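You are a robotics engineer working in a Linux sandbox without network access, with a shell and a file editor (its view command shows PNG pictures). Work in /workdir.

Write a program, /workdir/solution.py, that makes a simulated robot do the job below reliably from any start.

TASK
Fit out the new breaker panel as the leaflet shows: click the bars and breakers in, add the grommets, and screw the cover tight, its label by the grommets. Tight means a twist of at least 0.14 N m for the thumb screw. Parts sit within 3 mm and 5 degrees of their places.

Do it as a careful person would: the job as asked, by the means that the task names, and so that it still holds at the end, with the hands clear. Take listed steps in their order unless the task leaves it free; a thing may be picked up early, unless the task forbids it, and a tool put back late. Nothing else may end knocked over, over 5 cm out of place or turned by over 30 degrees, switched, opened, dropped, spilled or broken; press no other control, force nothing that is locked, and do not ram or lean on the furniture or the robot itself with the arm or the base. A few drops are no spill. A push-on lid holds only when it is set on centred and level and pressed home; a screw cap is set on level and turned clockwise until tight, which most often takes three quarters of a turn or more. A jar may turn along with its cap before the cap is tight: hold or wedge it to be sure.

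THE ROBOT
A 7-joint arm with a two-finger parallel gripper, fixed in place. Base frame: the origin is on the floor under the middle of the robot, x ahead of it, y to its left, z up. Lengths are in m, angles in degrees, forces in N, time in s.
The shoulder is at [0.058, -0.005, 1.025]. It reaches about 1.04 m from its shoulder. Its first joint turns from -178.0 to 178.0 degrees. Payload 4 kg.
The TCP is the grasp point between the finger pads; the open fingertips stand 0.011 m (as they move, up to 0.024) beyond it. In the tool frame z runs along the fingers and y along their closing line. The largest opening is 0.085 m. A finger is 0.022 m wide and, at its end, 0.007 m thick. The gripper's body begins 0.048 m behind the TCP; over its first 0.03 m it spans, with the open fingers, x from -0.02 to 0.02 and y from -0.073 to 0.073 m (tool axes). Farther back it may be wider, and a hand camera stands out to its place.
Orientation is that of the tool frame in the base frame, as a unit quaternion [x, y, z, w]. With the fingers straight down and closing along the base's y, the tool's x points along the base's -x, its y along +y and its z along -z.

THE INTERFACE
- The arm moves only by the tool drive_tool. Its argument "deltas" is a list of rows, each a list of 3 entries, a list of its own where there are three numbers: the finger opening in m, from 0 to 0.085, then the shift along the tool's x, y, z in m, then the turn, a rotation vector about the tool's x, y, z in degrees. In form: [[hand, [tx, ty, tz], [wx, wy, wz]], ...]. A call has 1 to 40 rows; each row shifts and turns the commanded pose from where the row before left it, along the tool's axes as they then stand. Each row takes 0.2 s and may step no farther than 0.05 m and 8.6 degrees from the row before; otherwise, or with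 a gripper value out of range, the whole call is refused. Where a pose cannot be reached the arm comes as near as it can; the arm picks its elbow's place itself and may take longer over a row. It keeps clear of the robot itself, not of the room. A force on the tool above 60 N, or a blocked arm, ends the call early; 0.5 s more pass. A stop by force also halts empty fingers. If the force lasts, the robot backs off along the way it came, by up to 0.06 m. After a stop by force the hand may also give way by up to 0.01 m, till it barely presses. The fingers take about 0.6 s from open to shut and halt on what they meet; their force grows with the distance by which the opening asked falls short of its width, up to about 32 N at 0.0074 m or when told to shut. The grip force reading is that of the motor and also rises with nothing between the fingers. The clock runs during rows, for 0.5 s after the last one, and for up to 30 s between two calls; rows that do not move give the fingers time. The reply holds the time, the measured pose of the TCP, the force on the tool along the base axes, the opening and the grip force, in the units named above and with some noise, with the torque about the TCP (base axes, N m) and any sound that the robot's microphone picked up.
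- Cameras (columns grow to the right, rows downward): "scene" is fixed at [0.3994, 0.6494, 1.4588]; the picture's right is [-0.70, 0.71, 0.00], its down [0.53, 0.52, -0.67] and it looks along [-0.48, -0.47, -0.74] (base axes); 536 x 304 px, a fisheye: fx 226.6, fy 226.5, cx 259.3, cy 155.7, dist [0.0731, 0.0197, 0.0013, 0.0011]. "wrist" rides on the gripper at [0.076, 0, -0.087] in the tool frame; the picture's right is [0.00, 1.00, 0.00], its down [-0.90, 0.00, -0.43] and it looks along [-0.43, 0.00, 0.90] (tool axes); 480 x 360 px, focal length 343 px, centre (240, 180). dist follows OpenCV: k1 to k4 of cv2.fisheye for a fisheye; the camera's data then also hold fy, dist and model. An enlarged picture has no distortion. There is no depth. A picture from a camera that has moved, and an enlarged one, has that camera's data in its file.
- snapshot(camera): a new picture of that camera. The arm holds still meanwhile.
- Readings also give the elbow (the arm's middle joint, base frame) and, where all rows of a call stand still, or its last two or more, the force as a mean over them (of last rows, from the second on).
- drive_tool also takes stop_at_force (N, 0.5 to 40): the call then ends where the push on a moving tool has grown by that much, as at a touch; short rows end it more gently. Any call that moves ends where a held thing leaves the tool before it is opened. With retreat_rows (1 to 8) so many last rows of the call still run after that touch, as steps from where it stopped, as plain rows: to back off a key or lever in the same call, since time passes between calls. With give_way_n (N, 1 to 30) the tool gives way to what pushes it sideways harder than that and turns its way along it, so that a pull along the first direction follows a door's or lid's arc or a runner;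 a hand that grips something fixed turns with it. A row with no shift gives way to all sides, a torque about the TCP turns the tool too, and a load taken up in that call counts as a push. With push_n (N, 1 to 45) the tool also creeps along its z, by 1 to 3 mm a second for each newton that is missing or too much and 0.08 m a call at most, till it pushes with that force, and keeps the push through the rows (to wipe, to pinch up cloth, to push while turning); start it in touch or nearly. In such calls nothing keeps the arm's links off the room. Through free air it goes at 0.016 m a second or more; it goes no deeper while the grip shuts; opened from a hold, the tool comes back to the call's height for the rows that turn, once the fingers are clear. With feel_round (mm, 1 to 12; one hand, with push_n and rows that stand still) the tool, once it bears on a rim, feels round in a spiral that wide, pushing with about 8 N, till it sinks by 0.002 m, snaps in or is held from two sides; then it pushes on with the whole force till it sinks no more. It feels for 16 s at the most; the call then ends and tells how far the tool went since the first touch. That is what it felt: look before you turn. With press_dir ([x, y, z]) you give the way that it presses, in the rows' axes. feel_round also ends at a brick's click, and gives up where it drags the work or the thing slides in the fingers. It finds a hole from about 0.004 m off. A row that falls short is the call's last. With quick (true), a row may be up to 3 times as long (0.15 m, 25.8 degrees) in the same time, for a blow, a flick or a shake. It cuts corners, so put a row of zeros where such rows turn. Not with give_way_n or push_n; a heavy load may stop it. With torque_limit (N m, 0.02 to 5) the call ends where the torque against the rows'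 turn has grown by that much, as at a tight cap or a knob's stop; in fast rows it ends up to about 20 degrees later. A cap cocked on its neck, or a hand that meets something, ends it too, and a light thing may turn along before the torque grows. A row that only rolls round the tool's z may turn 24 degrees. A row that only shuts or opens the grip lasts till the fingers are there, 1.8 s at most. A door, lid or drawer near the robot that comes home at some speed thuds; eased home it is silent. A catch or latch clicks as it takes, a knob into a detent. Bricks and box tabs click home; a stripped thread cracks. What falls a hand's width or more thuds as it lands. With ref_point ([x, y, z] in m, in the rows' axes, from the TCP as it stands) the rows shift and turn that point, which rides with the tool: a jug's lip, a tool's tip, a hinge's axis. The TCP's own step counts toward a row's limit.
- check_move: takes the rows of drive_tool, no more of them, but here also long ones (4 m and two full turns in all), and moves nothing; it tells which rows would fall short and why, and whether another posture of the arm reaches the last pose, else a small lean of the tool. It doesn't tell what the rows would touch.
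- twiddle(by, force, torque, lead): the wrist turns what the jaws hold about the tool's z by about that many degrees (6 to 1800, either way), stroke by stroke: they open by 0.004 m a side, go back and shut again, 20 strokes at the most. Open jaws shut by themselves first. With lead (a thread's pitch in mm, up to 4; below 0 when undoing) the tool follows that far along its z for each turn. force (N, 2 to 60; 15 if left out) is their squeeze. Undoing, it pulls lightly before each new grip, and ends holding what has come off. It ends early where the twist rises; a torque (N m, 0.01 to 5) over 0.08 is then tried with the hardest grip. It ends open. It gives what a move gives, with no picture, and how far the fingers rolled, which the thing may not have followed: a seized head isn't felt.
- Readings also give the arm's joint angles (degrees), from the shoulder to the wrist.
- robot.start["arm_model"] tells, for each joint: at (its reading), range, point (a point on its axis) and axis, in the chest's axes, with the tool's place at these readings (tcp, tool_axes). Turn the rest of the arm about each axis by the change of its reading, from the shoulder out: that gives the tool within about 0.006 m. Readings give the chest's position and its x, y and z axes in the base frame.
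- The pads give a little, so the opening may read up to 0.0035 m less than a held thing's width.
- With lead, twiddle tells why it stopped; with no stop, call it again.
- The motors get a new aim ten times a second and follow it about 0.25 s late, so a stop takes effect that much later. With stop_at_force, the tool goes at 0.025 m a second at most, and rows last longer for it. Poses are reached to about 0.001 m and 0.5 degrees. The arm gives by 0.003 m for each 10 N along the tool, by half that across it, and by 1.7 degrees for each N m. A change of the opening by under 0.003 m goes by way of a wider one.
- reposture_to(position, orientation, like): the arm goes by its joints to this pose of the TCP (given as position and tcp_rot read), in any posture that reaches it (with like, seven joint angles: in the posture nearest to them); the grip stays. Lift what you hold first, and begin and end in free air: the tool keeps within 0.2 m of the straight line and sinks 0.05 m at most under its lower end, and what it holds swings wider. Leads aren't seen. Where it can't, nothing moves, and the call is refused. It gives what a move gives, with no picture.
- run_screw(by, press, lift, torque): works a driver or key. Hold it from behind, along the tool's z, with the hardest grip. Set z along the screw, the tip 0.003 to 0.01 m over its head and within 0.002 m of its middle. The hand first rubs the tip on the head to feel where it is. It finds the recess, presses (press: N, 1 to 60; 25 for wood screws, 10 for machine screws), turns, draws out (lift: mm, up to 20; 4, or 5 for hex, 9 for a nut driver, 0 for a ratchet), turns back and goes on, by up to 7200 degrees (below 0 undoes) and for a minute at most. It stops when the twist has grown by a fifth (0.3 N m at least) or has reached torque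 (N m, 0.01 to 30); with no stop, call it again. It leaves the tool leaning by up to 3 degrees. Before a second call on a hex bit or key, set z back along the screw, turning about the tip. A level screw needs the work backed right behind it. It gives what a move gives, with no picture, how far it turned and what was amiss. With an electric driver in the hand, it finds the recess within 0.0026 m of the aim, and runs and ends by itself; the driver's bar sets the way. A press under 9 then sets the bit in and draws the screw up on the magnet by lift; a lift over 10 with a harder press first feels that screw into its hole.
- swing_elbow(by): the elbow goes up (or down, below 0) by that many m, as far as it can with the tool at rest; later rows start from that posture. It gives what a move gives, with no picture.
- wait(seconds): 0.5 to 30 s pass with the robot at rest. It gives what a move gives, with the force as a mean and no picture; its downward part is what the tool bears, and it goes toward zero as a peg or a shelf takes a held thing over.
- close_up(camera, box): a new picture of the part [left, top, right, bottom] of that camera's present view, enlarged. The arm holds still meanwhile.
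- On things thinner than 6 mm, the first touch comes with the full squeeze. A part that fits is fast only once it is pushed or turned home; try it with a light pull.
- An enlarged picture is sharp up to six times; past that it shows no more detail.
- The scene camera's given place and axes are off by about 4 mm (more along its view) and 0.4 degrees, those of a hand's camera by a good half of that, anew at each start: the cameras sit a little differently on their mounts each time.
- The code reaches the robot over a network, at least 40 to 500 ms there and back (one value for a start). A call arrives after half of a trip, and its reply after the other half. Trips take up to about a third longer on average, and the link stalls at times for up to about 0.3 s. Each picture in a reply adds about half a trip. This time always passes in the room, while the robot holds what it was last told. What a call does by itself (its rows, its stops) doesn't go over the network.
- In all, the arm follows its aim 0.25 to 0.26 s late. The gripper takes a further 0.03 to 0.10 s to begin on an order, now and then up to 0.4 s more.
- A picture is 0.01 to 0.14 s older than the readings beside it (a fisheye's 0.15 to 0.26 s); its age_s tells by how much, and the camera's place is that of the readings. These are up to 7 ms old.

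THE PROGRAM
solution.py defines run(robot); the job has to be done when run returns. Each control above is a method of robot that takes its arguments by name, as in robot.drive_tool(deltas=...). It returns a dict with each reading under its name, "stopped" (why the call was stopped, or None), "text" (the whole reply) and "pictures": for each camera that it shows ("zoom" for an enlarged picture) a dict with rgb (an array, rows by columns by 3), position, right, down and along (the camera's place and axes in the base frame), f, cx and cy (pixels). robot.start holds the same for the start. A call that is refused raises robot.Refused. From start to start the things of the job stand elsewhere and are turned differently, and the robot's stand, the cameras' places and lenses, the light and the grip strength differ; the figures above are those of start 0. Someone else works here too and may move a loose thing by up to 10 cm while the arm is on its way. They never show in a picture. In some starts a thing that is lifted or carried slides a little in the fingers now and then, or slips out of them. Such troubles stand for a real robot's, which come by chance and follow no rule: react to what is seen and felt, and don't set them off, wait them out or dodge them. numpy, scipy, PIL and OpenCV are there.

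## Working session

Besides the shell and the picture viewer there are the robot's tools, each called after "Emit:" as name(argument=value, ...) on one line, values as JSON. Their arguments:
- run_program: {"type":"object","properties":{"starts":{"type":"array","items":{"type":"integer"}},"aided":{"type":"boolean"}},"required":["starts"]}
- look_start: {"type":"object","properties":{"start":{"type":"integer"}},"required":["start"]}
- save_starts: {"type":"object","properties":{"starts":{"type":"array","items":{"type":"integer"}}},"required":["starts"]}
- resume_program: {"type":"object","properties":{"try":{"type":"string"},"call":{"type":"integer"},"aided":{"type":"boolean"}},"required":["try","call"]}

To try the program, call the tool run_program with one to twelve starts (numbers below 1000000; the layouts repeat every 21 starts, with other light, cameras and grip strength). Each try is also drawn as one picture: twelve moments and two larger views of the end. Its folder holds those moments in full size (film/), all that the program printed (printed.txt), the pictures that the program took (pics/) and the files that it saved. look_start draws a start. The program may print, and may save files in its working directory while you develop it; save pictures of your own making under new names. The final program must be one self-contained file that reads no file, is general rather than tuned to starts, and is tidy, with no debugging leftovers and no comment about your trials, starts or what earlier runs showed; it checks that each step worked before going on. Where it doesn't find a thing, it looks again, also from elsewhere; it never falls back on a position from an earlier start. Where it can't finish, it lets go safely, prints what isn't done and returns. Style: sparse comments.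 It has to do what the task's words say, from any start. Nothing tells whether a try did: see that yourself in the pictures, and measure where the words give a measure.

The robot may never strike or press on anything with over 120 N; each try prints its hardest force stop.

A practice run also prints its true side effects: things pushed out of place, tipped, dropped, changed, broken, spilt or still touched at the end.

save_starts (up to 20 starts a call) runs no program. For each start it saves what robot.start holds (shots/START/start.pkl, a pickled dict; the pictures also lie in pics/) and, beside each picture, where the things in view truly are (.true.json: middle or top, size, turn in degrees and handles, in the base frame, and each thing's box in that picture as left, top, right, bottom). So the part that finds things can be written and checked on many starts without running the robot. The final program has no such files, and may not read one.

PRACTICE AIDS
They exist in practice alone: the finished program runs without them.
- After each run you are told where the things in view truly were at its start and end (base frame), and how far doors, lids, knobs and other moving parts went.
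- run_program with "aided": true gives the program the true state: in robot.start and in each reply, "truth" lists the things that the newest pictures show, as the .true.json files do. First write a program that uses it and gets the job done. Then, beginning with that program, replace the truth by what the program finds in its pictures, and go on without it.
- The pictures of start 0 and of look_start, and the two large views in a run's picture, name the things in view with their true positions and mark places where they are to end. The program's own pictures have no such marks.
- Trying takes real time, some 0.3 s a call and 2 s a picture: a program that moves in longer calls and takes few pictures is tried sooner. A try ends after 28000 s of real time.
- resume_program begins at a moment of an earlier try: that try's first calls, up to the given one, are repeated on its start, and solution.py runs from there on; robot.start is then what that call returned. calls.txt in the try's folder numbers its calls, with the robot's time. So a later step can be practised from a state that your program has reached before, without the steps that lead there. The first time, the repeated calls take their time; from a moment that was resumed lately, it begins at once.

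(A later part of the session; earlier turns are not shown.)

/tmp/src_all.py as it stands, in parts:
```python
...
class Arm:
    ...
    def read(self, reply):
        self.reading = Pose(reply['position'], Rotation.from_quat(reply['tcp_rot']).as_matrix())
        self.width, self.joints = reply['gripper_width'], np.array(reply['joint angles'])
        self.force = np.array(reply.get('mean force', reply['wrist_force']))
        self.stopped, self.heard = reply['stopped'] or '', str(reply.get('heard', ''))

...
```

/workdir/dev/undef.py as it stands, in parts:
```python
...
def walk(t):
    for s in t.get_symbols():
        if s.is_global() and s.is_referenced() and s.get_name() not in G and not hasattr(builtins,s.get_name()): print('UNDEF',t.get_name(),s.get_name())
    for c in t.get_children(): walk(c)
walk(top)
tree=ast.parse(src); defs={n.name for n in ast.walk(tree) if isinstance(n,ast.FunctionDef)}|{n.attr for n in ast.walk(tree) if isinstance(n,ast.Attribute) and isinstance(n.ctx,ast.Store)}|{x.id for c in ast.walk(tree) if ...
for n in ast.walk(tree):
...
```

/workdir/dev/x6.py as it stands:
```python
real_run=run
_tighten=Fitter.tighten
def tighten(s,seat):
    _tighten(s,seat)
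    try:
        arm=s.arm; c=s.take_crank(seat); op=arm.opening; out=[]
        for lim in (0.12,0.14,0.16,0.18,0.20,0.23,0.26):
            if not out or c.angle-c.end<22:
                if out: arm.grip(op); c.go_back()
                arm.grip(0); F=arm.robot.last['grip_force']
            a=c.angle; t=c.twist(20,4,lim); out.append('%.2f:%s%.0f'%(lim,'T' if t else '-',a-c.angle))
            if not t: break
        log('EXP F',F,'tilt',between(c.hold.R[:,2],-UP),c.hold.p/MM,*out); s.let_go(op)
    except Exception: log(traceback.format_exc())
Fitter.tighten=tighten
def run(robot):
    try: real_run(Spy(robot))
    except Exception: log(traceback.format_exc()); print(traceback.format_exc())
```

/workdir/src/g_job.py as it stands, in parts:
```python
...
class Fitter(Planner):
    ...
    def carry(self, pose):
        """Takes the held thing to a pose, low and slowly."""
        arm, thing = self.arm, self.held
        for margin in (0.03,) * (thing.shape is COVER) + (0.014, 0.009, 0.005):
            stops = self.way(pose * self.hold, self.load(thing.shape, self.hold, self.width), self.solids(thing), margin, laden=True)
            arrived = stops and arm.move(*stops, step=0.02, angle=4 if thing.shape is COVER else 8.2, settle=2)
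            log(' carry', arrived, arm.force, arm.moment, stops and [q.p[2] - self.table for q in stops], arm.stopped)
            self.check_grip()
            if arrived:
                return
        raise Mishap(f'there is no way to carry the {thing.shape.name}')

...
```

```bash
cd /workdir; cat src/f_grips.py; python3 - <<'E'
s=open('dev/undef.py').read()
s=s.replace("{t.id for c in ast.walk(tree) if isinstance(c,ast.ClassDef) for n in c.body if isinstance(n,ast.Assign) for t in n.targets}","{x.id for c in ast.walk(tree) if isinstance(c,ast.ClassDef) for n in c.body if isinstance(n,ast.Assign) for t in n.targets for x in ast.walk(t) if isinstance(x,ast.Name)}")
open('dev/undef.py','w').write(s)
E
dev/build.sh dev/x6.py; python3 dev/undef.py
```

```text
# ---------------------------------------------------------------- grips

ROOM = 0.003


class Grips:
    """The ways to hold a shape: poses of the tool in the shape's frame, with their widths and costs.
    A pinch is a closing axis, the block between the pads, the pads' offsets, the area that suffices and a penalty."""

    def __init__(self, shape, pinches, step=15):
        parts = [self.sample(shape, step, *pinch) for pinch in pinches]
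        self.poses = Pose.join([part[0] for part in parts])
        self.width, self.cost, self.central = [np.concatenate([part[i] for part in parts]) for i in (1, 2, 3)]
        self.lever = np.linalg.norm((self.poses.backed(-fingertip(self.width)[:, None]).p - shape.middle)[:, :2], axis=1)

    @staticmethod
    def sample(shape, step, axis, block, offsets, enough, penalty, balance=None):
        low, high = np.sort(np.reshape(block, (3, 2))).T * MM
        width, centre = (high - low)[axis], (low + high) / 2
        ticks = [[a + 1e-4] if i == axis else np.arange(a + MM / 2, b, MM) for i, (a, b) in enumerate(zip(low, high))]
        face = np.array(list(itertools.product(*ticks)))
        face = face[shape.solids.distances(face).min(1) < 0.0004] - centre
        z = -EYE[2 if axis < 2 else 0]
        depths, lines, poses, costs = np.arange(38, 1.9, -0.5) * MM, [], [], []
        for angle, side, offset in itertools.product(np.arange(0, 360, step), (1, -1), np.array(offsets) * MM):
            R = about(axis, angle) @ np.c_[np.cross(side * EYE[axis], z), side * EYE[axis], z]
            x, _, along = (face @ R).T
            under = np.abs(x - offset) < 0.011
            if under.any() and (shape.rests[:, 2] @ shape.same @ R[:, 2]).min() < -0.3:
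                tips = along[under].min() + depths
                covered = along[under] < tips[:, None]
                area = covered.sum(1)
                spots = covered @ face[under] / np.maximum(area, 1)[:, None]
                aside = np.abs(spots @ R[:, 0]) / 0.04 if balance is None else np.abs(spots[:, 1 - axis] - balance) / 0.004
                keep = (area > enough * (0.3 if balance is None else 0.12)) & (area < 1.6 * enough) & (aside < 1.5)
                keep &= tips < along[under].max() + 0.006
                poses.append(Pose(centre + np.outer(tips - fingertip(width), R[:, 2]) + offset * R[:, 0],
                                  np.tile(R, (len(tips), 1, 1)))[keep])
                costs.append(penalty + (2.5 * np.maximum(1 - area / enough, 0) ** 2 + aside)[keep])
                lines += [(len(poses), offset == 0)] * keep.sum()
        poses, costs, (lines, central) = Pose.join(poses), np.concatenate(costs), np.array(lines).T
        keep = gaps(hand_shape(width + 0.002), poses, shape.solids, 0.002).min(1) > 0.0004
        keep &= gaps(hand_shape(width + 0.002)[4:], poses, shape.solids, 0.003).min(1) > 0.002
        keep = np.concatenate([np.nonzero(keep & (lines == line))[0][::4 if balance is None else 2] for line in np.unique(lines)])
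        return poses[keep], np.full(len(keep), width), costs[keep], central[keep] > 0


@functools.cache
def grips_of(shape):
    if shape is COVER:
        offsets = np.arange(-12, 13, 3)
        ends = [(0, block, offsets, 70, 1.5, 0.004) for block in mirrored(115, 160, -23, 23, 0, 3, y=(1,))]
        sides = [(1, block, offsets, 70, 1.5, 0) for block in mirrored(-115, 115, 23, 95, 0, 3, x=(1,))]
        return Grips(shape, [(1, HANDLE, (-16, -8, 0, 8, 16), 380, 0), (0, HANDLE, (-6, 0, 6), 120, 1.5)] + ends + sides, 7.5)
    if shape is SCREW:
        return Grips(shape, [(1, (-2, 2, -9.5, 9.5, 14, 28), (-5, 0, 5), 44, 0)])
    if shape is GROMMET:
        block = (-15, 15, -6.5, 6.5, 0, 24)
        return Grips(shape, [(1, block, (-5, 0, 5), 300, 0), (0, block, (0,), 110, 0.3), (2, block, (0,), 170, 0.3)])
    if shape in (GROUND_BAR, NEUTRAL_BAR):
        return Grips(shape, [(axis, (-70, 70, -6, 6, 0, 14), (-54, -36, -20, -8, 0, 8, 20, 36, 54), 220, 0) for axis in (1, 2)])
    w = shape.solids.half[0, 0] / MM
    return Grips(shape, [(1, (-w, w, -22, 22, 49.5, 60), (-8, -6, -4, 0, 4, 6, 8), 150, 0),
                         (1, (-w, w, -38, 38, 0, 49.5), (-12, -6, 0, 6, 12), 300, 0.6),
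                         (0, (-w, w, -38, 38, 0, 60), (-28, -14, 0, 14, 28), 400, 0.2),
                         (2, (-w, w, -3, 22, 0, 60), (-4, 0, 4), 250, 1)])


class Move:
    """One pick and put: the tool's pose in the thing's frame, and where the thing goes.
    The fingers come down with slop on each side. With a push, the thing is not lifted but slid by that much."""

    def __init__(self, hold, width, target, final=False, slop=ROOM, push=None):
        self.hold, self.width, self.target, self.final, self.slop, self.push = hold, width, target, final, slop, push
        self.rough = slop != ROOM


class Planner(Scout):
    STAGE_COST, GOOD_GRIP = 3, 4

    def __init__(self, robot):
        super().__init__(robot)
        self.misses = []

    def room(self, tools, width, world, opened=ROOM):
        """The least gap of the hand, shut and open at the poses and open on its way there."""
        wide, least = hand_shape(min(width + 2 * opened, 0.085)), np.full(len(tools), 0.008)
        for body, back in ((hand_shape(width + 0.001)[:4], 0), (wide, 0), (wide, 0.022), (wide, 0.045)):
            live = np.nonzero(least > 0.0008)[0]
            gap = gaps(body, tools[live].backed(back), world, 0.011)
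            gap[:, 4:] -= 0.003
            least[live] = np.minimum(least[live], gap.min(1))
        return least

    def awkwardness(self, tools, widths, world, lift, opened=ROOM):
        """The cost of having the hand at each pose; infinite where it can't be. Poses that have failed cost more."""
        strain = np.maximum(self.arm.strain(tools), self.arm.strain(tools.raised(lift)))
        room = np.zeros(len(tools))
        for width in np.unique(widths):
            live = (strain < 0.97) & (widths == width)
            room[live] = self.room(tools[live], width, world, opened)
        costs = 1.5 * strain ** 2 + 2 * (1 + tools.R[:, 2, 2]) + (np.maximum(0.005 - room, 0) / 0.0035) ** 2
        for miss in self.misses:
            alike = np.abs(np.sum(tools.R * miss.R, 1)).min(1) > 0.93
            costs += 1.5 * alike * (np.linalg.norm(tools.p - miss.p, axis=1) < 0.015)
        return np.where(room > 0.0008, costs, np.inf)

    def options(self, shape, poses, world, lean=70, lift=0.05, among=True):
        """The cost of every grip at each pose and symmetry."""
        grips = grips_of(shape)
        frames = poses.R[:, None] @ shape.same
        down, askew = [frames[..., 2, :] @ grips.poses.R[..., i].T for i in (2, 1)]
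        n, i, g = index = np.nonzero((-down > np.cos(np.radians(lean))) & (np.abs(askew) < 0.8) & among)
        tools = shape.turned(poses[n], shape.same[i]) * grips.poses[g]
        costs = np.full(down.shape, np.inf)
        costs[index] = grips.cost[g] + 4 * askew[index] ** 2 + self.awkwardness(tools, grips.width[g], world, lift)
        return costs

    def free_spots(self, thing, world):
        """Two handy places of the bench with room for the thing."""
        spots = np.array([self.on_panel(x, y, 12) for x in range(-600, 601, 25) for y in range(-200, 351, 25)])
        lying = world[world.corners()[..., 2].max(1) > self.table + 0.002]
        room = np.minimum(lying.distances(spots).min(1), self.from_edge(spots) - 0.03) - thing.shape.radius
        cost = 2 * np.linalg.norm(spots - thing.middle, axis=1) + 25 * np.maximum(0.07 - room, 0) + 100 * (room < 0.01)
        cost += 6 * np.maximum(np.abs(np.linalg.norm((spots - self.arm.shoulder)[:, :2], axis=1) - 0.53) - 0.04, 0)
        best = spots[np.argmin(cost)]
        return best, spots[np.argmin(cost + 10 * (np.linalg.norm(spots - best, axis=1) < 0.12))]

    def stages(self, thing, world):
        """Poses in which the thing could be set down for a new grip."""
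        shape, turns = thing.shape, np.zeros((0, 3, 3))
        for rest, yaw in itertools.product(shape.rests[shape is SCREW:], range(0, 360, 30)):
            if not (shape.apart(turns, about(2, yaw) @ rest) < 10).any():
                turns = np.concatenate([turns, [about(2, yaw) @ rest]])
        poses = Pose.stack([shape.resting(*spot[:2], self.table + 0.008 * (shape is COVER), R)
                            for spot in self.free_spots(thing, world) for R in turns])
        return poses[gaps(shape.solids, poses.raised(0.005), world).min(1) > 0.004]

    def load(self, shape, hold, width):
        return Solids.join([hand_shape(width + 0.001), shape.solids.at(hold.inverse())])

    def choose(self, thing, here, targets, costs, hover, world):
        """The cheapest move for which there is a way; only the first target is the final one."""
        shape, grips, arm = thing.shape, grips_of(thing.shape), self.arm
        total = here.min(0) + costs.min(1) + np.linalg.norm(targets.p - thing.pose.p, axis=1)[:, None]
        best = np.argsort(total, axis=None)[:400]
        n, g = np.unravel_index(best[np.isfinite(total.ravel()[best])], total.shape)
        holds = shape.turned(Pose(), shape.same) * grips.poses[g[:, None]]
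        picks, puts = thing.pose * holds, targets[n[:, None]] * holds
        rolls = np.abs(arm.posture(picks)[0][:, :, None, 6] - arm.posture(puts)[0][:, None, :, 6])
        total = here.T[g][:, :, None] + costs[n, :, g][:, None] + rolls / 200
        total += np.linalg.norm(targets.p[n] - thing.pose.p, axis=1)[:, None, None]
        for _ in range(8):
            if not np.isfinite(total).any():
                break
            k, i, j = np.unravel_index(total.argmin(), total.shape)
            move = Move(holds[k, i], grips.width[g[k]], puts[k, j] * holds[k, i].inverse(), n[k] == 0)
            end = puts[k, j].moved(hover if move.final else UP * 0.012)
            if self.way(end, self.load(shape, move.hold, move.width), world, 0.008, picks[k, i], laden=True):
                log('move', shape.name, 'final' if move.final else self.panel.inverse().of(move.target.p) / MM, 'cost', total.min(), 'w', move.width, 'hold', move.hold.p / MM, move.hold.R[:, 2], 'lean', between(picks[k, i].R[:, 2], -UP), between(puts[k, j].R[:, 2], -UP))
                return move
            log('  no way', total.min(), move.width, move.hold.p / MM, arm.posture(picks[k, i])[0], arm.posture(end)[0], arm.strain(picks[k, i]), arm.strain(end))
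            alike = (angle_of(picks.R @ picks.R[k, i].T) < 20)[:, :, None] & (angle_of(puts.R @ puts.R[k, j].T) < 20)[:, None]
            total[alike & (n == n[k])[:, None, None]] = np.inf
        return None

    def plan(self, thing, seat, limit):
        """The next move toward the seat: straight there, or to a place where a better grip can be had.
        None if the thing, as it lies, has no grip that costs less than the limit."""
        shape, world = thing.shape, self.solids(thing)
        goal, hover = self.panel * Pose(seat.spot), self.panel.R @ seat.hover
        here = self.options(shape, Pose.stack([thing.pose]), world)[0]
        there = self.options(shape, Pose.stack([goal]), world, 47, 0.085 if seat.aside else 0.045,
                             grips_of(shape).lever < (0.027 if seat.clicks else np.inf))
        if not here.min() < limit:
            return None
        if (here.min(0) + there[0].min(0)).min() < there.min() + 1.5 * self.STAGE_COST:
            move = self.choose(thing, here, Pose.stack([goal]), there, hover, world)
            if move:
                return move
        stages = self.stages(thing, world)
        if not len(stages):
            return None
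        among = grips_of(shape).central & (grips_of(shape).cost < 1.2)
        for ends in here, there[0]:
            among[np.argsort(ends.min(0))[:120]] = True
        costs = self.options(shape, stages, world, 62, 0.03, among)
        least, holding = costs.min(1), there[0].min(0)
        for _ in range(3):
            onward = (least + holding).min(1) + self.STAGE_COST
            holding = np.minimum(holding, (least + onward[:, None]).min(0))
        return self.choose(thing, here, Pose.join([Pose.stack([goal]), stages]),
                           np.concatenate([there, costs + onward[:, None, None]]), hover, world)

    def rough_grips(self, thing, world, count=25000):
        """Unlike pinches that come at the thing askew, the best first: cost, tool, width and slop."""
        shape, grips, random, found = thing.shape, grips_of(thing.shape), self.random, []
        own, frames = shape.solids.at(thing.pose), thing.pose.R[2] @ shape.same
        seeds = np.argwhere((frames @ grips.poses.R[..., 2].T < -0.5) & (np.abs(frames @ grips.poses.R[..., 1].T) < 0.7))
        for slop in (0.004, 0.008, 0.013) * bool(len(seeds)):
            i, g = random.choice(seeds, count).T
            tips = Pose(np.outer(fingertip(grips.width[g]) - 0.003, UP))
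            jolts = random.normal(size=(count, 3)) * [22, 0, 22] * (random.random((count, 3)) < 0.55)
            jolted = Pose(random.normal(size=(count, 3)) * [0.005, 0.001, 0], turn(jolts))
            tools = shape.turned(thing.pose, shape.same[i]) * grips.poses[g] * tips * jolted * tips.inverse()
            handy = self.arm.strain(tools) < 0.97
            for width in np.unique(grips.width):
                k, wide = np.nonzero(handy & (grips.width[g] == width))[0], hand_shape(min(width + 2 * slop, 0.085))
                k = k[gaps(wide[:6], tools[k], world, 0.002).min(1) > 0]
                k = k[np.minimum(gaps(wide, tools[k], own, 0.002), gaps(wide, tools[k].backed(0.01), own, 0.002)).min(1) > MM]
                bite = -gaps(hand_shape(0.5 * width)[:4], tools[k], own, MM).reshape(-1, 2, 2).min(1).max(1)
                k, bite = k[bite > 0.0015], bite[bite > 0.0015]
                costs = self.awkwardness(tools[k], grips.width[g[k]], world, 0.05, slop) + grips.cost[g[k]] + 50 * slop
                costs += np.linalg.norm(jolts[k], axis=1) / 20 + np.maximum(0.004 - bite, 0) / 0.002
                found += [(costs[j], tools[k[j]], width, slop) for j in np.argsort(costs)[:200] if np.isfinite(costs[j])]
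        unlike = []
        for grip in sorted(found, key=lambda grip: grip[0]):
            if len(unlike) < 5 and all(angle_of(grip[1].R @ other[1].R.T) > 25 for other in unlike):
                unlike.append(grip)
        return unlike

    def havens(self, thing, world):
        """Poses just over free places, in which the thing faces the arm as it does now."""
        for spot in self.free_spots(thing, world):
            pan = turn(swing(*[(p - self.arm.shoulder) * [1, 1, 0] for p in (thing.middle, spot)]))
            yield thing.shape.resting(*spot[:2], self.table + 0.01, pan @ thing.pose.R)

    def plan_snatch(self, thing):
        """A move by a rough grip that lifts a small thing out of a corner."""
        world = self.solids(thing)
        for (_, tool, width, slop), target in itertools.product(self.rough_grips(thing, world), self.havens(thing, world)):
            hold = thing.pose.inverse() * tool
            if self.way(target.raised(0.012) * hold, self.load(thing.shape, hold, width), world, 0.008, tool, laden=True):
                log('snatch', thing.shape.name, self.panel.inverse().of(target.p) / MM, width, slop, (self.panel.inverse() * tool).R[:, 2], (self.panel.inverse() * tool).R[:, 1])
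                return Move(hold, width, target, slop=slop)
        return None

    def touches(self, thing, world, count=80000):
        """Unlike ways to set the shut fingers beside the thing: cost, tool, and the point and normal of the side."""
        shape, random, hand, own = thing.shape, self.random, hand_shape(0), thing.shape.solids.at(thing.pose)
        solid = shape.solids.distances(shape.skin[:, :3]).min(1) < 1e-4
        sides = random.choice(shape.skin[solid & (np.abs(shape.skin[:, 3:6] @ thing.pose.R[2]) < 0.7)], count)
        points, normals = thing.pose.of(sides[:, :3]), unit(sides[:, 3:6] @ thing.pose.R.T * [1, 1, 0])
        R = turn(random.normal(size=(count, 3)) * [25, 25, 0]) @ about(2, 45 * random.integers(8, size=count)) @ self.panel.R @ DOWN
        tips = hand[:2].hull() @ transposed(R)
        heights = points[:, 2] - random.uniform(0, 0.01, count)
        tools = Pose(np.c_[(points + 0.022 * normals - tips.mean(1))[:, :2], heights - tips[..., 2].min(1)], R)
        k = np.nonzero((heights > self.table + 0.002) & (self.arm.strain(tools) < 0.97))[0]
        tools.p[k] -= normals[k] * (gaps(hand[:4], tools[k], own).min(1, keepdims=True) - 0.0025)
        k = k[gaps(hand[:6], tools[k], world, 0.002).min(1) > MM]
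        k = k[np.minimum(gaps(hand, tools[k], own, 0.003), gaps(hand, tools[k].backed(0.012), own, 0.003)).min(1) > 0.002]
        bite = -gaps(hand[:4], tools[k].moved(-normals[k] * 0.012), own, MM).min(1)
        costs = self.awkwardness(tools[k], np.zeros(len(k)), world, 0.03, 0) + (np.maximum(0.006 - bite, 0) / 0.002) ** 2
        costs += (heights[k] - own.corners()[..., 2].min()) / 0.02
        chosen = []
        for i in np.argsort(costs)[:np.sum(costs < 8)]:
            near = np.linalg.norm(points[k[chosen]] - points[k[i]], axis=1) < 0.25 * shape.radius
            if not (near & (normals[k[chosen]] @ normals[k[i]] > 0.8)).any():
                chosen.append(i)
        return zip(costs[chosen], tools[k[chosen]], points[k[chosen]], normals[k[chosen]])

    def slides(self, thing, world):
        """Drags by a rough grip and pushes with shut fingers: cost, move, and the poses that the thing goes through."""
        shape, steps, back = thing.shape, np.linspace(0, 1, 7), thing.pose.inverse()
        for (cost, tool, width, slop), heading in itertools.product(self.rough_grips(thing, world), range(0, 360, 45)):
            for push in np.outer((0.03, 0.06), about(2, heading)[:, 0]):
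                way = Pose(np.outer(steps, push), about(2, 0 * steps)) * thing.pose
                yield 0.3 * cost, Move(back * tool, width, way[-1], slop=slop, push=push), way
        inertia = 0.8 * np.sum((thing.pose.of(shape.skin[:, :3]) - thing.middle)[:, :2] ** 2, 1).mean()
        for cost, tool, point, normal in self.touches(thing, world):
            for push in np.outer((0.022, 0.038, 0.058, 0.083), -normal):
                lever = point - thing.middle
                yaw = np.degrees(np.cross(lever, push)[2] / (inertia + lever[:2] @ lever[:2]))
                way = Pose(point + np.outer(steps, push), about(2, steps * yaw)) * Pose(-point) * thing.pose
                if abs(yaw) < 40:
                    yield 1 + 0.5 * cost + abs(yaw) / 50, Move(back * tool, 0, way[-1], slop=0, push=push), way

    def plan_slide(self, thing, limit):
        """A slide that takes the thing to where it has a grip within the limit; with no limit, nearer to the arm will do."""
        shape, world, box = thing.shape, self.solids(thing), PANEL.solids.at(self.panel)
        others = Solids.join([other.shape.solids.at(other.pose) for other in self.known(thing)])
        moves, costs = [], []
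        for cost, move, way in self.slides(thing, world):
            far, tool = np.linalg.norm(move.push), thing.pose * move.hold
            jam, sweep = [max(-gaps(shape.solids, way.raised(0.003), solids, MM).min(), 0) for solids in (box, others)]
            hand, route = hand_shape(min(move.width + 2 * move.slop, 0.085)), self.arm.route([tool.moved(move.push)], tool, 0.005)
            if jam < 0.002 + 0.3 * far * (move.width == 0) and self.from_edge(move.target.of(shape.middle)) > 0.04 \
                    and self.passable(route, hand, world, 0.0008):
                moves.append(move)
                costs.append(cost + 8 * far + 100 * jam + 400 * sweep)
        if not moves:
            return None
        targets = Pose.stack([move.target for move in moves])
        onward = self.options(shape, targets, world, among=grips_of(shape).cost < 1.2).min((1, 2))
        after, before = [np.linalg.norm(p - self.arm.shoulder, axis=-1) for p in (targets.of([shape.middle])[:, 0], thing.middle)]
        onward = np.minimum(onward, np.where(after < before - 0.01, 10 + 50 * (after - before), np.inf))
        best = np.argmin(costs + np.where(onward < limit, onward, np.inf))
        log('slide', shape.name, len(moves), moves[best].width, moves[best].slop, np.sort(costs + onward)[:5], onward[best], 'from', self.panel.inverse().of((thing.pose * moves[best].hold).backed(-0.024).p) / MM, moves[best].push @ self.panel.R / MM, (self.panel.inverse() * thing.pose * moves[best].hold).R[:, 2], 'to', self.panel.inverse().of(targets[best].of(shape.middle)) / MM, (targets[best] * thing.pose.inverse()).yaw)
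        return moves[best] if onward[best] < limit else None

    def next_move(self, loose, seat):
        """One of the loose things and its next move: by a good grip, by a slide toward one, or as best it can be had."""
        for limit in (self.GOOD_GRIP, np.inf):
            for thing in loose:
                move = self.plan(thing, seat, limit)
                if move:
                    return thing, move
            for thing in loose:
                snatch = limit > self.GOOD_GRIP and thing.shape is not COVER
                move = snatch and self.plan_snatch(thing) or self.plan_slide(thing, limit)
                if move:
                    return thing, move
        raise Failure(f'there is no grip for the {seat.shape.name}')
2067 solution.py
ATTR 1753 arm moment
UNUSED ['checkpoint', 'note', 'os', 'restore']
```

```bash
cd /workdir; sed -i 's/arm.force, arm.moment, stops and/arm.force, stops and/' src/g_job.py; dev/build.sh dev/x6.py; python3 dev/undef.py; cat src/a_geometry.py src/b_shapes.py
```

```text
2067 solution.py
UNUSED ['checkpoint', 'note', 'os', 'restore']
"""Fits out the bar breaker panel: bars, breakers, grommets, cover, thumb screws."""
import contextlib
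import functools
import itertools

import cv2
import numpy as np
from scipy.ndimage import maximum_filter1d
from scipy.spatial.transform import Rotation

MM = 0.001
EYE = np.eye(3)
UP = EYE[2]


# ---------------------------------------------------------------- geometry

def unit(v):
    v = np.asarray(v, float)
    return v / (np.linalg.norm(v, axis=-1, keepdims=True) + 1e-12)


def turn(vector):
    flat = np.array(vector, float).reshape(-1, 3)
    return (Rotation.from_rotvec(flat, degrees=True).as_matrix() if len(flat) else flat).reshape(np.shape(vector) + (3,))


def about(axis, degrees):
    return turn(np.multiply.outer(degrees, EYE[axis]))


def turn_vector(R):
    return Rotation.from_matrix(R).as_rotvec(degrees=True)


def angle_of(R):
    return np.degrees(np.arccos(np.clip((np.trace(R, axis1=-2, axis2=-1) - 1) / 2, -1, 1)))


def between(a, b):
    return np.degrees(np.arccos(np.clip(np.sum(unit(a) * unit(b), -1), -1, 1)))


def swing(a, b):
    """The least turn that takes direction a to b, as a vector."""
    axis = np.cross(a, b)
    if np.linalg.norm(axis) < 1e-9:
        axis = np.cross(a, EYE[np.argmin(np.abs(a))])
    return unit(axis) * between(a, b)


def plumb(R):
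    """The nearest turn whose z points straight down."""
    return turn(swing(R[:, 2], -UP)) @ R


def transposed(R):
    return np.swapaxes(R, -1, -2)


class Pose:
    """One rigid pose, or an array of them."""

    def __init__(self, p=(0, 0, 0), R=EYE):
        self.p, self.R = np.array(p, float), np.array(R, float)

    def __mul__(self, other):
        return Pose(self.p + (self.R @ other.p[..., None])[..., 0], self.R @ other.R)

    def __getitem__(self, index):
        return Pose(self.p[index], self.R[index])

    def __len__(self):
        return len(self.p)

    def inverse(self):
        back = transposed(self.R)
        return Pose(-(back @ self.p[..., None])[..., 0], back)

    def of(self, points):
        points = np.asarray(points, float)
        if self.p.ndim == 1:
            return points @ self.R.T + self.p
        return points @ transposed(self.R) + self.p[:, None]

    def moved(self, by):
        return Pose(self.p + by, self.R)

    def raised(self, by):
        return self.moved(UP * by)

    def backed(self, by):
        return self.moved(-self.R[..., 2] * by)

    @property
    def yaw(self):
        return np.degrees(np.arctan2(self.R[1, 0], self.R[0, 0]))

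    @staticmethod
    def stack(poses):
        return Pose([q.p for q in poses], [q.R for q in poses])

    @staticmethod
    def join(arrays):
        return Pose(np.concatenate([q.p for q in arrays]), np.concatenate([q.R for q in arrays]))


class Solids:
    """Oriented blocks; a round one is a cylinder about its z."""

    def __init__(self, centre, R, half, colour, round_):
        self.centre, self.R, self.half, self.colour, self.round = centre, R, half, colour, round_

    @staticmethod
    def of(rows):
        a = np.array([tuple(r) + (0,) * (8 - len(r)) for r in rows], float).reshape(-1, 8)
        ends = a[:, :6].reshape(-1, 3, 2) * MM
        return Solids(ends.mean(2), np.tile(EYE, (len(a), 1, 1)), np.abs(ends[..., 1] - ends[..., 0]) / 2,
                      a[:, 6].astype(int), a[:, 7] > 0)

    @staticmethod
    def join(items):
        items = [s.fields() for s in items] or [Solids.of([]).fields()]
        return Solids(*map(np.concatenate, zip(*items)))

    def fields(self):
        return self.centre, self.R, self.half, self.colour, self.round

    def __getitem__(self, index):
        return Solids(*[f[index] for f in self.fields()])

    def __len__(self):
        return len(self.centre)

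    def at(self, pose):
        return Solids(pose.of(self.centre), pose.R @ self.R, self.half, self.colour, self.round)

    def corners(self):
        signs = np.array(list(itertools.product((-1, 1), repeat=3)))
        return self.centre[:, None] + (signs * self.half[:, None]) @ transposed(self.R)

    def hull(self):
        """Corners of the blocks and points on the cylinders' rims."""
        rim = np.array([(np.cos(a), np.sin(a), z) for a in np.arange(16) * np.pi / 8 for z in (-1, 1)])
        rims = [centre + (rim * half) @ R.T for centre, R, half, _, _ in zip(*self[self.round].fields())]
        return np.concatenate([self[~self.round].corners().reshape(-1, 3)] + rims)

    def distances(self, points):
        """Signed distances, points by blocks."""
        q = np.einsum('pbi,bij->pbj', points[:, None] - self.centre, self.R)
        d = np.abs(q) - self.half
        d[:, self.round, :2] = (np.linalg.norm(q[..., :2], axis=-1) - self.half[:, 0])[:, self.round, None]
        return np.linalg.norm(np.maximum(d, 0), axis=-1) + np.minimum(d.max(-1), 0)

    def hit(self, i, origin, rays):
        """How far along each ray block i is met; infinite for a miss."""
        o, v, half = (origin - self.centre[i]) @ self.R[i], rays @ self.R[i] + 1e-12, self.half[i]
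        a, b = (-half - o) / v, (half - o) / v
        near, far = np.minimum(a, b), np.maximum(a, b)
        if self.round[i]:
            vv = v[..., 0] ** 2 + v[..., 1] ** 2
            mid = -(v[..., :2] @ o[:2]) / vv
            chord = mid ** 2 - (o[:2] @ o[:2] - half[0] ** 2) / vv
            chord = np.sign(chord) * np.sqrt(np.abs(chord))
            near[..., 0], far[..., 0] = mid - chord, mid + chord
        near = np.maximum(np.maximum(near[..., 0], near[..., 1]), near[..., 2])
        far = np.minimum(np.minimum(far[..., 0], far[..., 1]), far[..., 2])
        return np.where((near < far) & (far > 0), near, np.inf)

    def blocks(self, eye, points, slack):
        """Which points are hidden from the eye."""
        hidden = np.zeros(len(points), bool)
        if len(points):
            rays, far = unit(points - eye), np.linalg.norm(points - eye, axis=1)
            along = (self.centre - eye) @ rays.T
            aside = np.sum((self.centre - eye) ** 2, 1)[:, None] - along ** 2
            for i in np.nonzero((aside < np.sum(self.half ** 2, 1)[:, None]).any(1))[0]:
                hidden |= self.hit(i, eye, rays) < far - slack
        return hidden


def gaps(body, poses, world, limit=0.03):
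    """The gap between each block of the body and the world at each pose, up to limit; below 0 they overlap."""
    result = np.full((len(poses), len(body)), limit)
    extent = (np.abs(world.R) @ world.half[..., None])[..., 0] + limit
    world_low, world_high = world.centre - extent, world.centre + extent
    for first in range(0, len(poses), 400):
        part = poses[first:first + 400]
        centres, axes = part.of(body.centre), part.R[:, None] @ body.R
        extent = (np.abs(axes) @ body.half[..., None])[..., 0]
        low, high = centres - extent, centres + extent
        k, j = np.nonzero(((low.min(0)[:, None] < world_high) & (high.max(0)[:, None] > world_low)).all(-1))
        n, pair = np.nonzero(((low[:, k] < world_high[j]) & (high[:, k] > world_low[j])).all(-1))
        k, j = k[pair], j[pair]
        t, a, b = np.einsum('ni,nij->nj', centres[n, k] - world.centre[j], world.R[j]), world.half[j], body.half[k]
        C = transposed(world.R[j]) @ axes[n, k]
        A = np.abs(C)
        gap = np.maximum((np.abs(t) - a - np.einsum('nij,nj->ni', A, b)).max(1),
                         (np.abs(np.einsum('ni,nij->nj', t, C)) - b - np.einsum('ni,nij->nj', a, A)).max(1))
        n, k, t, a, b, C, A, gap = [x[gap < limit] for x in (n, k, t, a, b, C, A, gap)]
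        for i in range(3):
            u, v = (i + 1) % 3, (i + 2) % 3
            length = np.sqrt(np.maximum(1 - C[:, i] ** 2, 1e-4))
            apart = np.abs(t[:, v, None] * C[:, u] - t[:, u, None] * C[:, v]) - a[:, u, None] * A[:, v] - a[:, v, None] * A[:, u] \
                - b[:, [1, 2, 0]] * A[:, i][:, [2, 0, 1]] - b[:, [2, 0, 1]] * A[:, i][:, [1, 2, 0]]
            gap = np.maximum(gap, np.where(length > 0.05, apart / length, -1).max(1))
        np.minimum.at(result, (first + n, k), gap)
    return result


# ---------------------------------------------------------------- shapes (mm)

WOOD, PALE, GREY, BLACK, RED, BLUE, YELLOW, GREEN, WHITE, BRASS, STEEL, OTHER = range(12)


def ring(centre, radius, axis=2, sign=1, count=10):
    """A round mark on a face, as edge rows: point, tangent, two normals, smooth, weight."""
    u, v, n = EYE[(axis + 1) % 3], EYE[(axis + 2) % 3], EYE[axis] * sign
    a = (np.arange(count)[:, None] + 0.5) * 2 * np.pi / count
    out, along = np.cos(a) * u + np.sin(a) * v, np.cos(a) * v - np.sin(a) * u
    return [np.r_[(centre + radius * o) * MM, t, n, n, 0] for o, t in zip(out, along)]


class Shape:
    """Blocks, with points sampled on their edges and faces for matching with pictures."""

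    def __init__(self, name, rows, key, step, marks=(), same=(EYE,), rests=(EYE,), paint=(), bevel=0, twins=()):
        self.name, self.key, self.step, self.same, self.rests = name, key, step * MM, np.array(same), np.array(rests)
        self.solids, self.looks, self.bevel = Solids.of(rows), Solids.of(list(rows) + list(paint)), bevel * MM
        self.twins, self.corners = list(twins), self.solids.hull()
        self.middle = (self.corners.min(0) + self.corners.max(0)) / 2
        self.radius = np.linalg.norm(self.corners - self.middle, axis=1).max()
        self.colours = sorted(set(self.looks.colour))
        shuffled = np.random.default_rng(0).permutation
        self.edges = shuffled(self.sample_edges(self.step) + list(marks))
        self.skin = shuffled(self.sample_skin(self.step))

    def apart(self, turns, R):
        """The angles between turns of the shape, its symmetry aside."""
        return angle_of(transposed(turns)[..., None, :, :] @ (R @ self.same)).min(-1)

    def colour_at(self, points):
        inside = self.looks.distances(points) < 0
        last = len(self.looks) - 1 - inside[:, ::-1].argmax(1)
        return np.where(inside.any(1), self.looks.colour[last], -1)

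    def sample_edges(self, step):
        rows, s = [], self.looks
        for centre, half, round_ in zip(s.centre, s.half, s.round):
            if round_:
                count = 24
                for a in np.arange(count) * 360 / count:
                    out, along = about(2, a).T[:2]
                    for end in (-1, 1) if half[0] > step or a % 45 == 0 else ():
                        rows.append(np.r_[centre + out * half[0] + UP * end * half[2], along, out, UP * end, 0])
                    for z in (-0.6, 0, 0.6) if half[2] > step else ():
                        rows.append(np.r_[centre + out * half[0] + UP * z * half[2], UP,
                                          about(2, a - 180 / count)[:, 0], about(2, a + 180 / count)[:, 0], 1])
                continue
            for axis, i, j in itertools.product(range(3), (-1, 1), (-1, 1)):
                n, m = EYE[(axis + 1) % 3] * i, EYE[(axis + 2) % 3] * j
                count = int(2 * half[axis] / step + 0.6)
                for t in (np.arange(count) + 0.5) * 2 / max(count, 1) - 1:
                    rows.append(np.r_[centre + (n + m + EYE[axis] * t) * half, EYE[axis], n, m, 0])
        rows = np.array(rows)
        P, n, m = rows[:, :3], rows[:, 6:9] * 4e-5, rows[:, 9:12] * 4e-5
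        own, above, beside, across = [self.colour_at(P + i * n + j * m) for i, j in ((-1, -1), (1, -1), (-1, 1), (1, 1))]
        hidden = (above >= 0) & (beside >= 0)
        seamless = ((above == own) | (beside == own) | (above == across) & (above >= 0) & (across == own)
                    | (beside == across) & (beside >= 0) & (across == own))
        rows[above >= 0, 6:9] = rows[above >= 0, 9:12]
        rows[beside >= 0, 9:12] = rows[beside >= 0, 6:9]
        return list(rows[(rows[:, 12] > 0) | ~hidden & ~seamless])

    def sample_skin(self, step):
        """Rows of point, normal, area and colour."""
        rows, s = [], self.looks
        for centre, half, colour, round_ in zip(s.centre, s.half, s.colour, s.round):
            counts = np.maximum((2 * half / step / 1.3).round().astype(int), 1)
            ticks = [((np.arange(c) + 0.5) * 2 / c - 1) * h for c, h in zip(counts, half)]
            for axis, sign in itertools.product((2,) if round_ else range(3), (-1, 1)):
                spots = np.array(list(itertools.product(*ticks[:axis], [sign * half[axis]], *ticks[axis + 1:])))
                area = 4 * half.prod() / half[axis] / len(spots)
                rows += [np.r_[centre + q, EYE[axis] * sign, area, colour] for q in spots
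                         if not round_ or np.hypot(*q[:2]) < half[0] * 0.9]
            for out, z in itertools.product(about(2, np.arange(0, 360, 30))[:, :, 0], ticks[2]) if round_ else ():
                rows.append(np.r_[centre + out * half[0] + UP * z, out, np.pi * half[0] * half[2] / 3 / counts[2], colour])
        rows = np.array(rows)
        return rows[self.colour_at(rows[:, :3] + rows[:, 3:6] * 4e-5) < 0]

    def turned(self, pose, R):
        """The pose after a turn, or each of several, about the shape's middle, in its own axes."""
        return pose * Pose(self.middle - R @ self.middle, R)

    def levelled(self, pose, floor):
        """The nearest pose in which the shape rests flat on the floor, if there is one close by."""
        turns = (pose.R @ self.same)[:, None] @ transposed(self.rests)
        i, j = np.unravel_index(turns[..., 2, 2].argmax(), turns.shape[:2])
        if turns[i, j, 2, 2] < 0.985 or abs(pose.of(self.corners)[:, 2].min() - floor) > 0.005:
            return None
        return self.resting(*pose.of(self.middle)[:2], floor, turn(swing(turns[i, j, :, 2], UP)) @ pose.R)

    def resting(self, x, y, floor, R):
        """The pose with that turn whose middle is over x, y and whose lowest point is on the floor."""
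        p = np.array([x, y, 0.0]) - R @ self.middle
        p[2] = floor - (self.corners @ R[2]).min()
        return Pose(p, R)


def mirrored(x0, x1, y0, y1, *rest, x=(1, -1), y=(1, -1)):
    return [(i * x0, i * x1, j * y0, j * y1, *rest) for i in x for j in y]


def disc(x, y, radius, z0, z1, colour):
    return x - radius, x + radius, y - radius, y + radius, z0, z1, colour, 1


RIM, BUS, SEAT, NOTCH, PITCH = 66, 14, 32, 42, 19
HANDLE = (-35, 35, 48, 56, 3, 25)
HOLES = [(i * 147, j * 82) for i, j in ((-1, -1), (1, 1), (1, -1), (-1, 1))]
SIDES = [EYE, about(1, 90), about(1, -90), about(0, 90), about(0, -90), about(0, 180)]
HALF_TURNS = [EYE, about(2, 180), about(0, 180), about(1, 180)]


def panel_shape():
    rows = [(-160, 160, -95, 95, 1, 6, GREY), (-160, 160, 91, 95, 1, RIM, GREY), (-160, 160, -95, -91, 1, NOTCH, GREY),
            (-115, 115, -42.7, 42.7, 6, BUS, BLACK)]
    rows += mirrored(156, 160, -95, 95, 1, RIM, GREY, y=(1,)) + mirrored(138, 156, 73, 91, 51, RIM, GREY)
    rows += mirrored(10.5, 69.5, -95, -91, NOTCH, RIM, GREY, y=(1,)) + mirrored(90.5, 160, -95, -91, NOTCH, RIM, GREY, y=(1,))
    rows += mirrored(-118, 118, 39.3, 42.7, 6, 20.3, BLACK, x=(1,)) + mirrored(160, 182, -12, 12, 0, 3, STEEL, y=(1,))
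    rows += [disc(x, 0, 5, 3, 5, STEEL) for x in (-172, 172)]
    for y, colour in ((65, WHITE), (-65, GREEN)):
        rows += [(-73.5, 73.5, y - 9.5, y + 9.5, 6, SEAT, colour)]
        for wall in ((70.5, 73.5, y - 9.5, y + 9.5), (25, 73.5, y - 9.5, y - 6.5), (25, 73.5, y + 6.5, y + 9.5)):
            rows += mirrored(*wall, SEAT, 37.5, colour, y=(1,))
    paint = [(x - 1.4, x + 1.4, 12.5, 27.5, BUS, 20.5, OTHER) for x in np.arange(-5.5, 6) * PITCH]
    marks = [row for x, y in HOLES for row in ring((x, y, RIM), 2.75, count=12)]
    return Shape('panel', rows, GREEN, 8, marks, paint=paint)


def breaker_shape(name, poles, colour):
    w, t = poles * PITCH / 2 - 0.5, 5 if poles == 1 else 14.5
    rows = [(-w, w, -38, 38, 0, 49.5, BLACK), (-w, w, -22, 22, 49.5, 60, colour), (-t, t, -11.8, -3.8, 60, 70, colour)]
    paint = [disc((i - (poles - 1) / 2) * PITCH, -31, 3.6, 49.5, 49.7, STEEL) for i in range(poles)]
    return Shape(name, rows, colour, 5, rests=SIDES[:5], paint=paint, bevel=1.3, twins=[about(2, 180)])


def bar_shape(name, colour):
    xs = np.arange(-60, 61, 12)
    marks = [row for x in xs for side in (1, -1) for row in ring((x, 6 * side, 7), 1.8, 1, side, 4)]
    return Shape(name, [(-70, 70, -6, 6, 0, 14, colour)], colour, 6, marks, HALF_TURNS[:2], [SIDES[i] for i in (0, 1, 3, 5)],
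                 [disc(x, 0, 3.4, 14, 15.6, colour) for x in xs], 0.8, about(0, [90, 180, 270]))


def cover_shape():
    rows = mirrored(-160, 160, 23, 95, 0, 3, GREY, x=(1,)) + mirrored(115, 160, -23, 23, 0, 3, GREY, y=(1,))
    rows += [HANDLE + (BLACK,)]
    marks = [row for x, y in HOLES for row in ring((x, y, 3), 3.5, count=12)]
    return Shape('cover', rows, GREY, 10, marks, paint=[(-114, 114, -73, -29.3, 3, 3.2, WHITE)], bevel=0.5)


PANEL = panel_shape()
GROUND_BAR, NEUTRAL_BAR = bar_shape('ground bar', BRASS), bar_shape('neutral bar', STEEL)
MAIN, DOUBLE = breaker_shape('main breaker', 2, BLACK), breaker_shape('double breaker', 2, GREEN)
RED_20, BLUE_15, YELLOW_GF = [breaker_shape(name + ' breaker', 1, colour)
                              for name, colour in (('red', RED), ('blue', BLUE), ('yellow', YELLOW))]
GROMMET = Shape('grommet', mirrored(-15, 15, 2.5, 6.5, 0, 24, BLACK, x=(1,)) + [(-10, 10, -2.5, 2.5, 0, 24, BLACK)],
                BLACK, 3.5, same=HALF_TURNS, rests=[SIDES[i] for i in (0, 1, 3)], bevel=1.2, twins=[about(1, 90)])
COVER = cover_shape()
SCREW = Shape('thumb screw', [disc(0, 0, 9.5, 14, 28, STEEL), disc(0, 0, 2.5, 0, 14, STEEL)], STEEL, 3.5,
              same=about(2, np.arange(0, 360, 15)), rests=[SIDES[i] for i in (0, 1, 5)], bevel=0.5)
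LEAFLET = Shape('leaflet', [(-210, 210, 0, 300, -4, 0, WHITE)], WHITE, 14, rests=[about(0, 60)])
STRIP = Shape('screw strip', [(-85, 85, -14, 14, 0, 16, PALE)], PALE, 8, same=HALF_TURNS[:2])
REST = Shape('cover rest', [(-80, 80, -8, 8, 0, 18, PALE)], PALE, 8, same=HALF_TURNS[:2])
BENCH = Solids.of([(-650, 650, -275, 400, -100, 0, WOOD), (-1500, 1500, 400, 500, 0, 1000, OTHER),
                   (680, 800, -1500, 1500, 0, 1000, OTHER)])


def fingertip(opening):
    """How far the fingertips stand beyond the TCP."""
    return np.interp(opening, [0, 0.02, 0.03, 0.044, 0.06, 0.072, 0.085],
                     [0.0243, 0.0243, 0.0236, 0.0219, 0.0187, 0.0154, 0.0109])


def hand_shape(opening):
    """The first four blocks are the fingers' ends."""
    y, z = opening / 2 / MM, fingertip(opening) / MM
    rows = mirrored(-11, 11, y, y + 7.5, z - 6, z, BLACK, x=(1,)) + mirrored(-11, 11, y, y + 13, z - 42, z - 6, BLACK, x=(1,))
    rows += mirrored(-15, 15, y + 2, y + 31, z - 58, z - 42, BLACK, x=(1,))
    rows += mirrored(-20, 20, max(y - 12, 0), max(y + 31, 50), -48, z - 50, BLACK, x=(1,))
    reach = max(y + 31, 63)
    rows += [(-20, 20, -reach, reach, -93, -48, BLACK), (-56, -30, -16, 16, -120, -77, BLACK),
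             (35, 99, -15, 15, -122, -77, BLACK), (30, 80, -49, 49, -172, -123, BLACK),
             (-37, 37, -37, 37, -150, -90, BLACK), (-45, 45, -45, 45, -355, -150, BLACK)]
    return Solids.of(rows)
```

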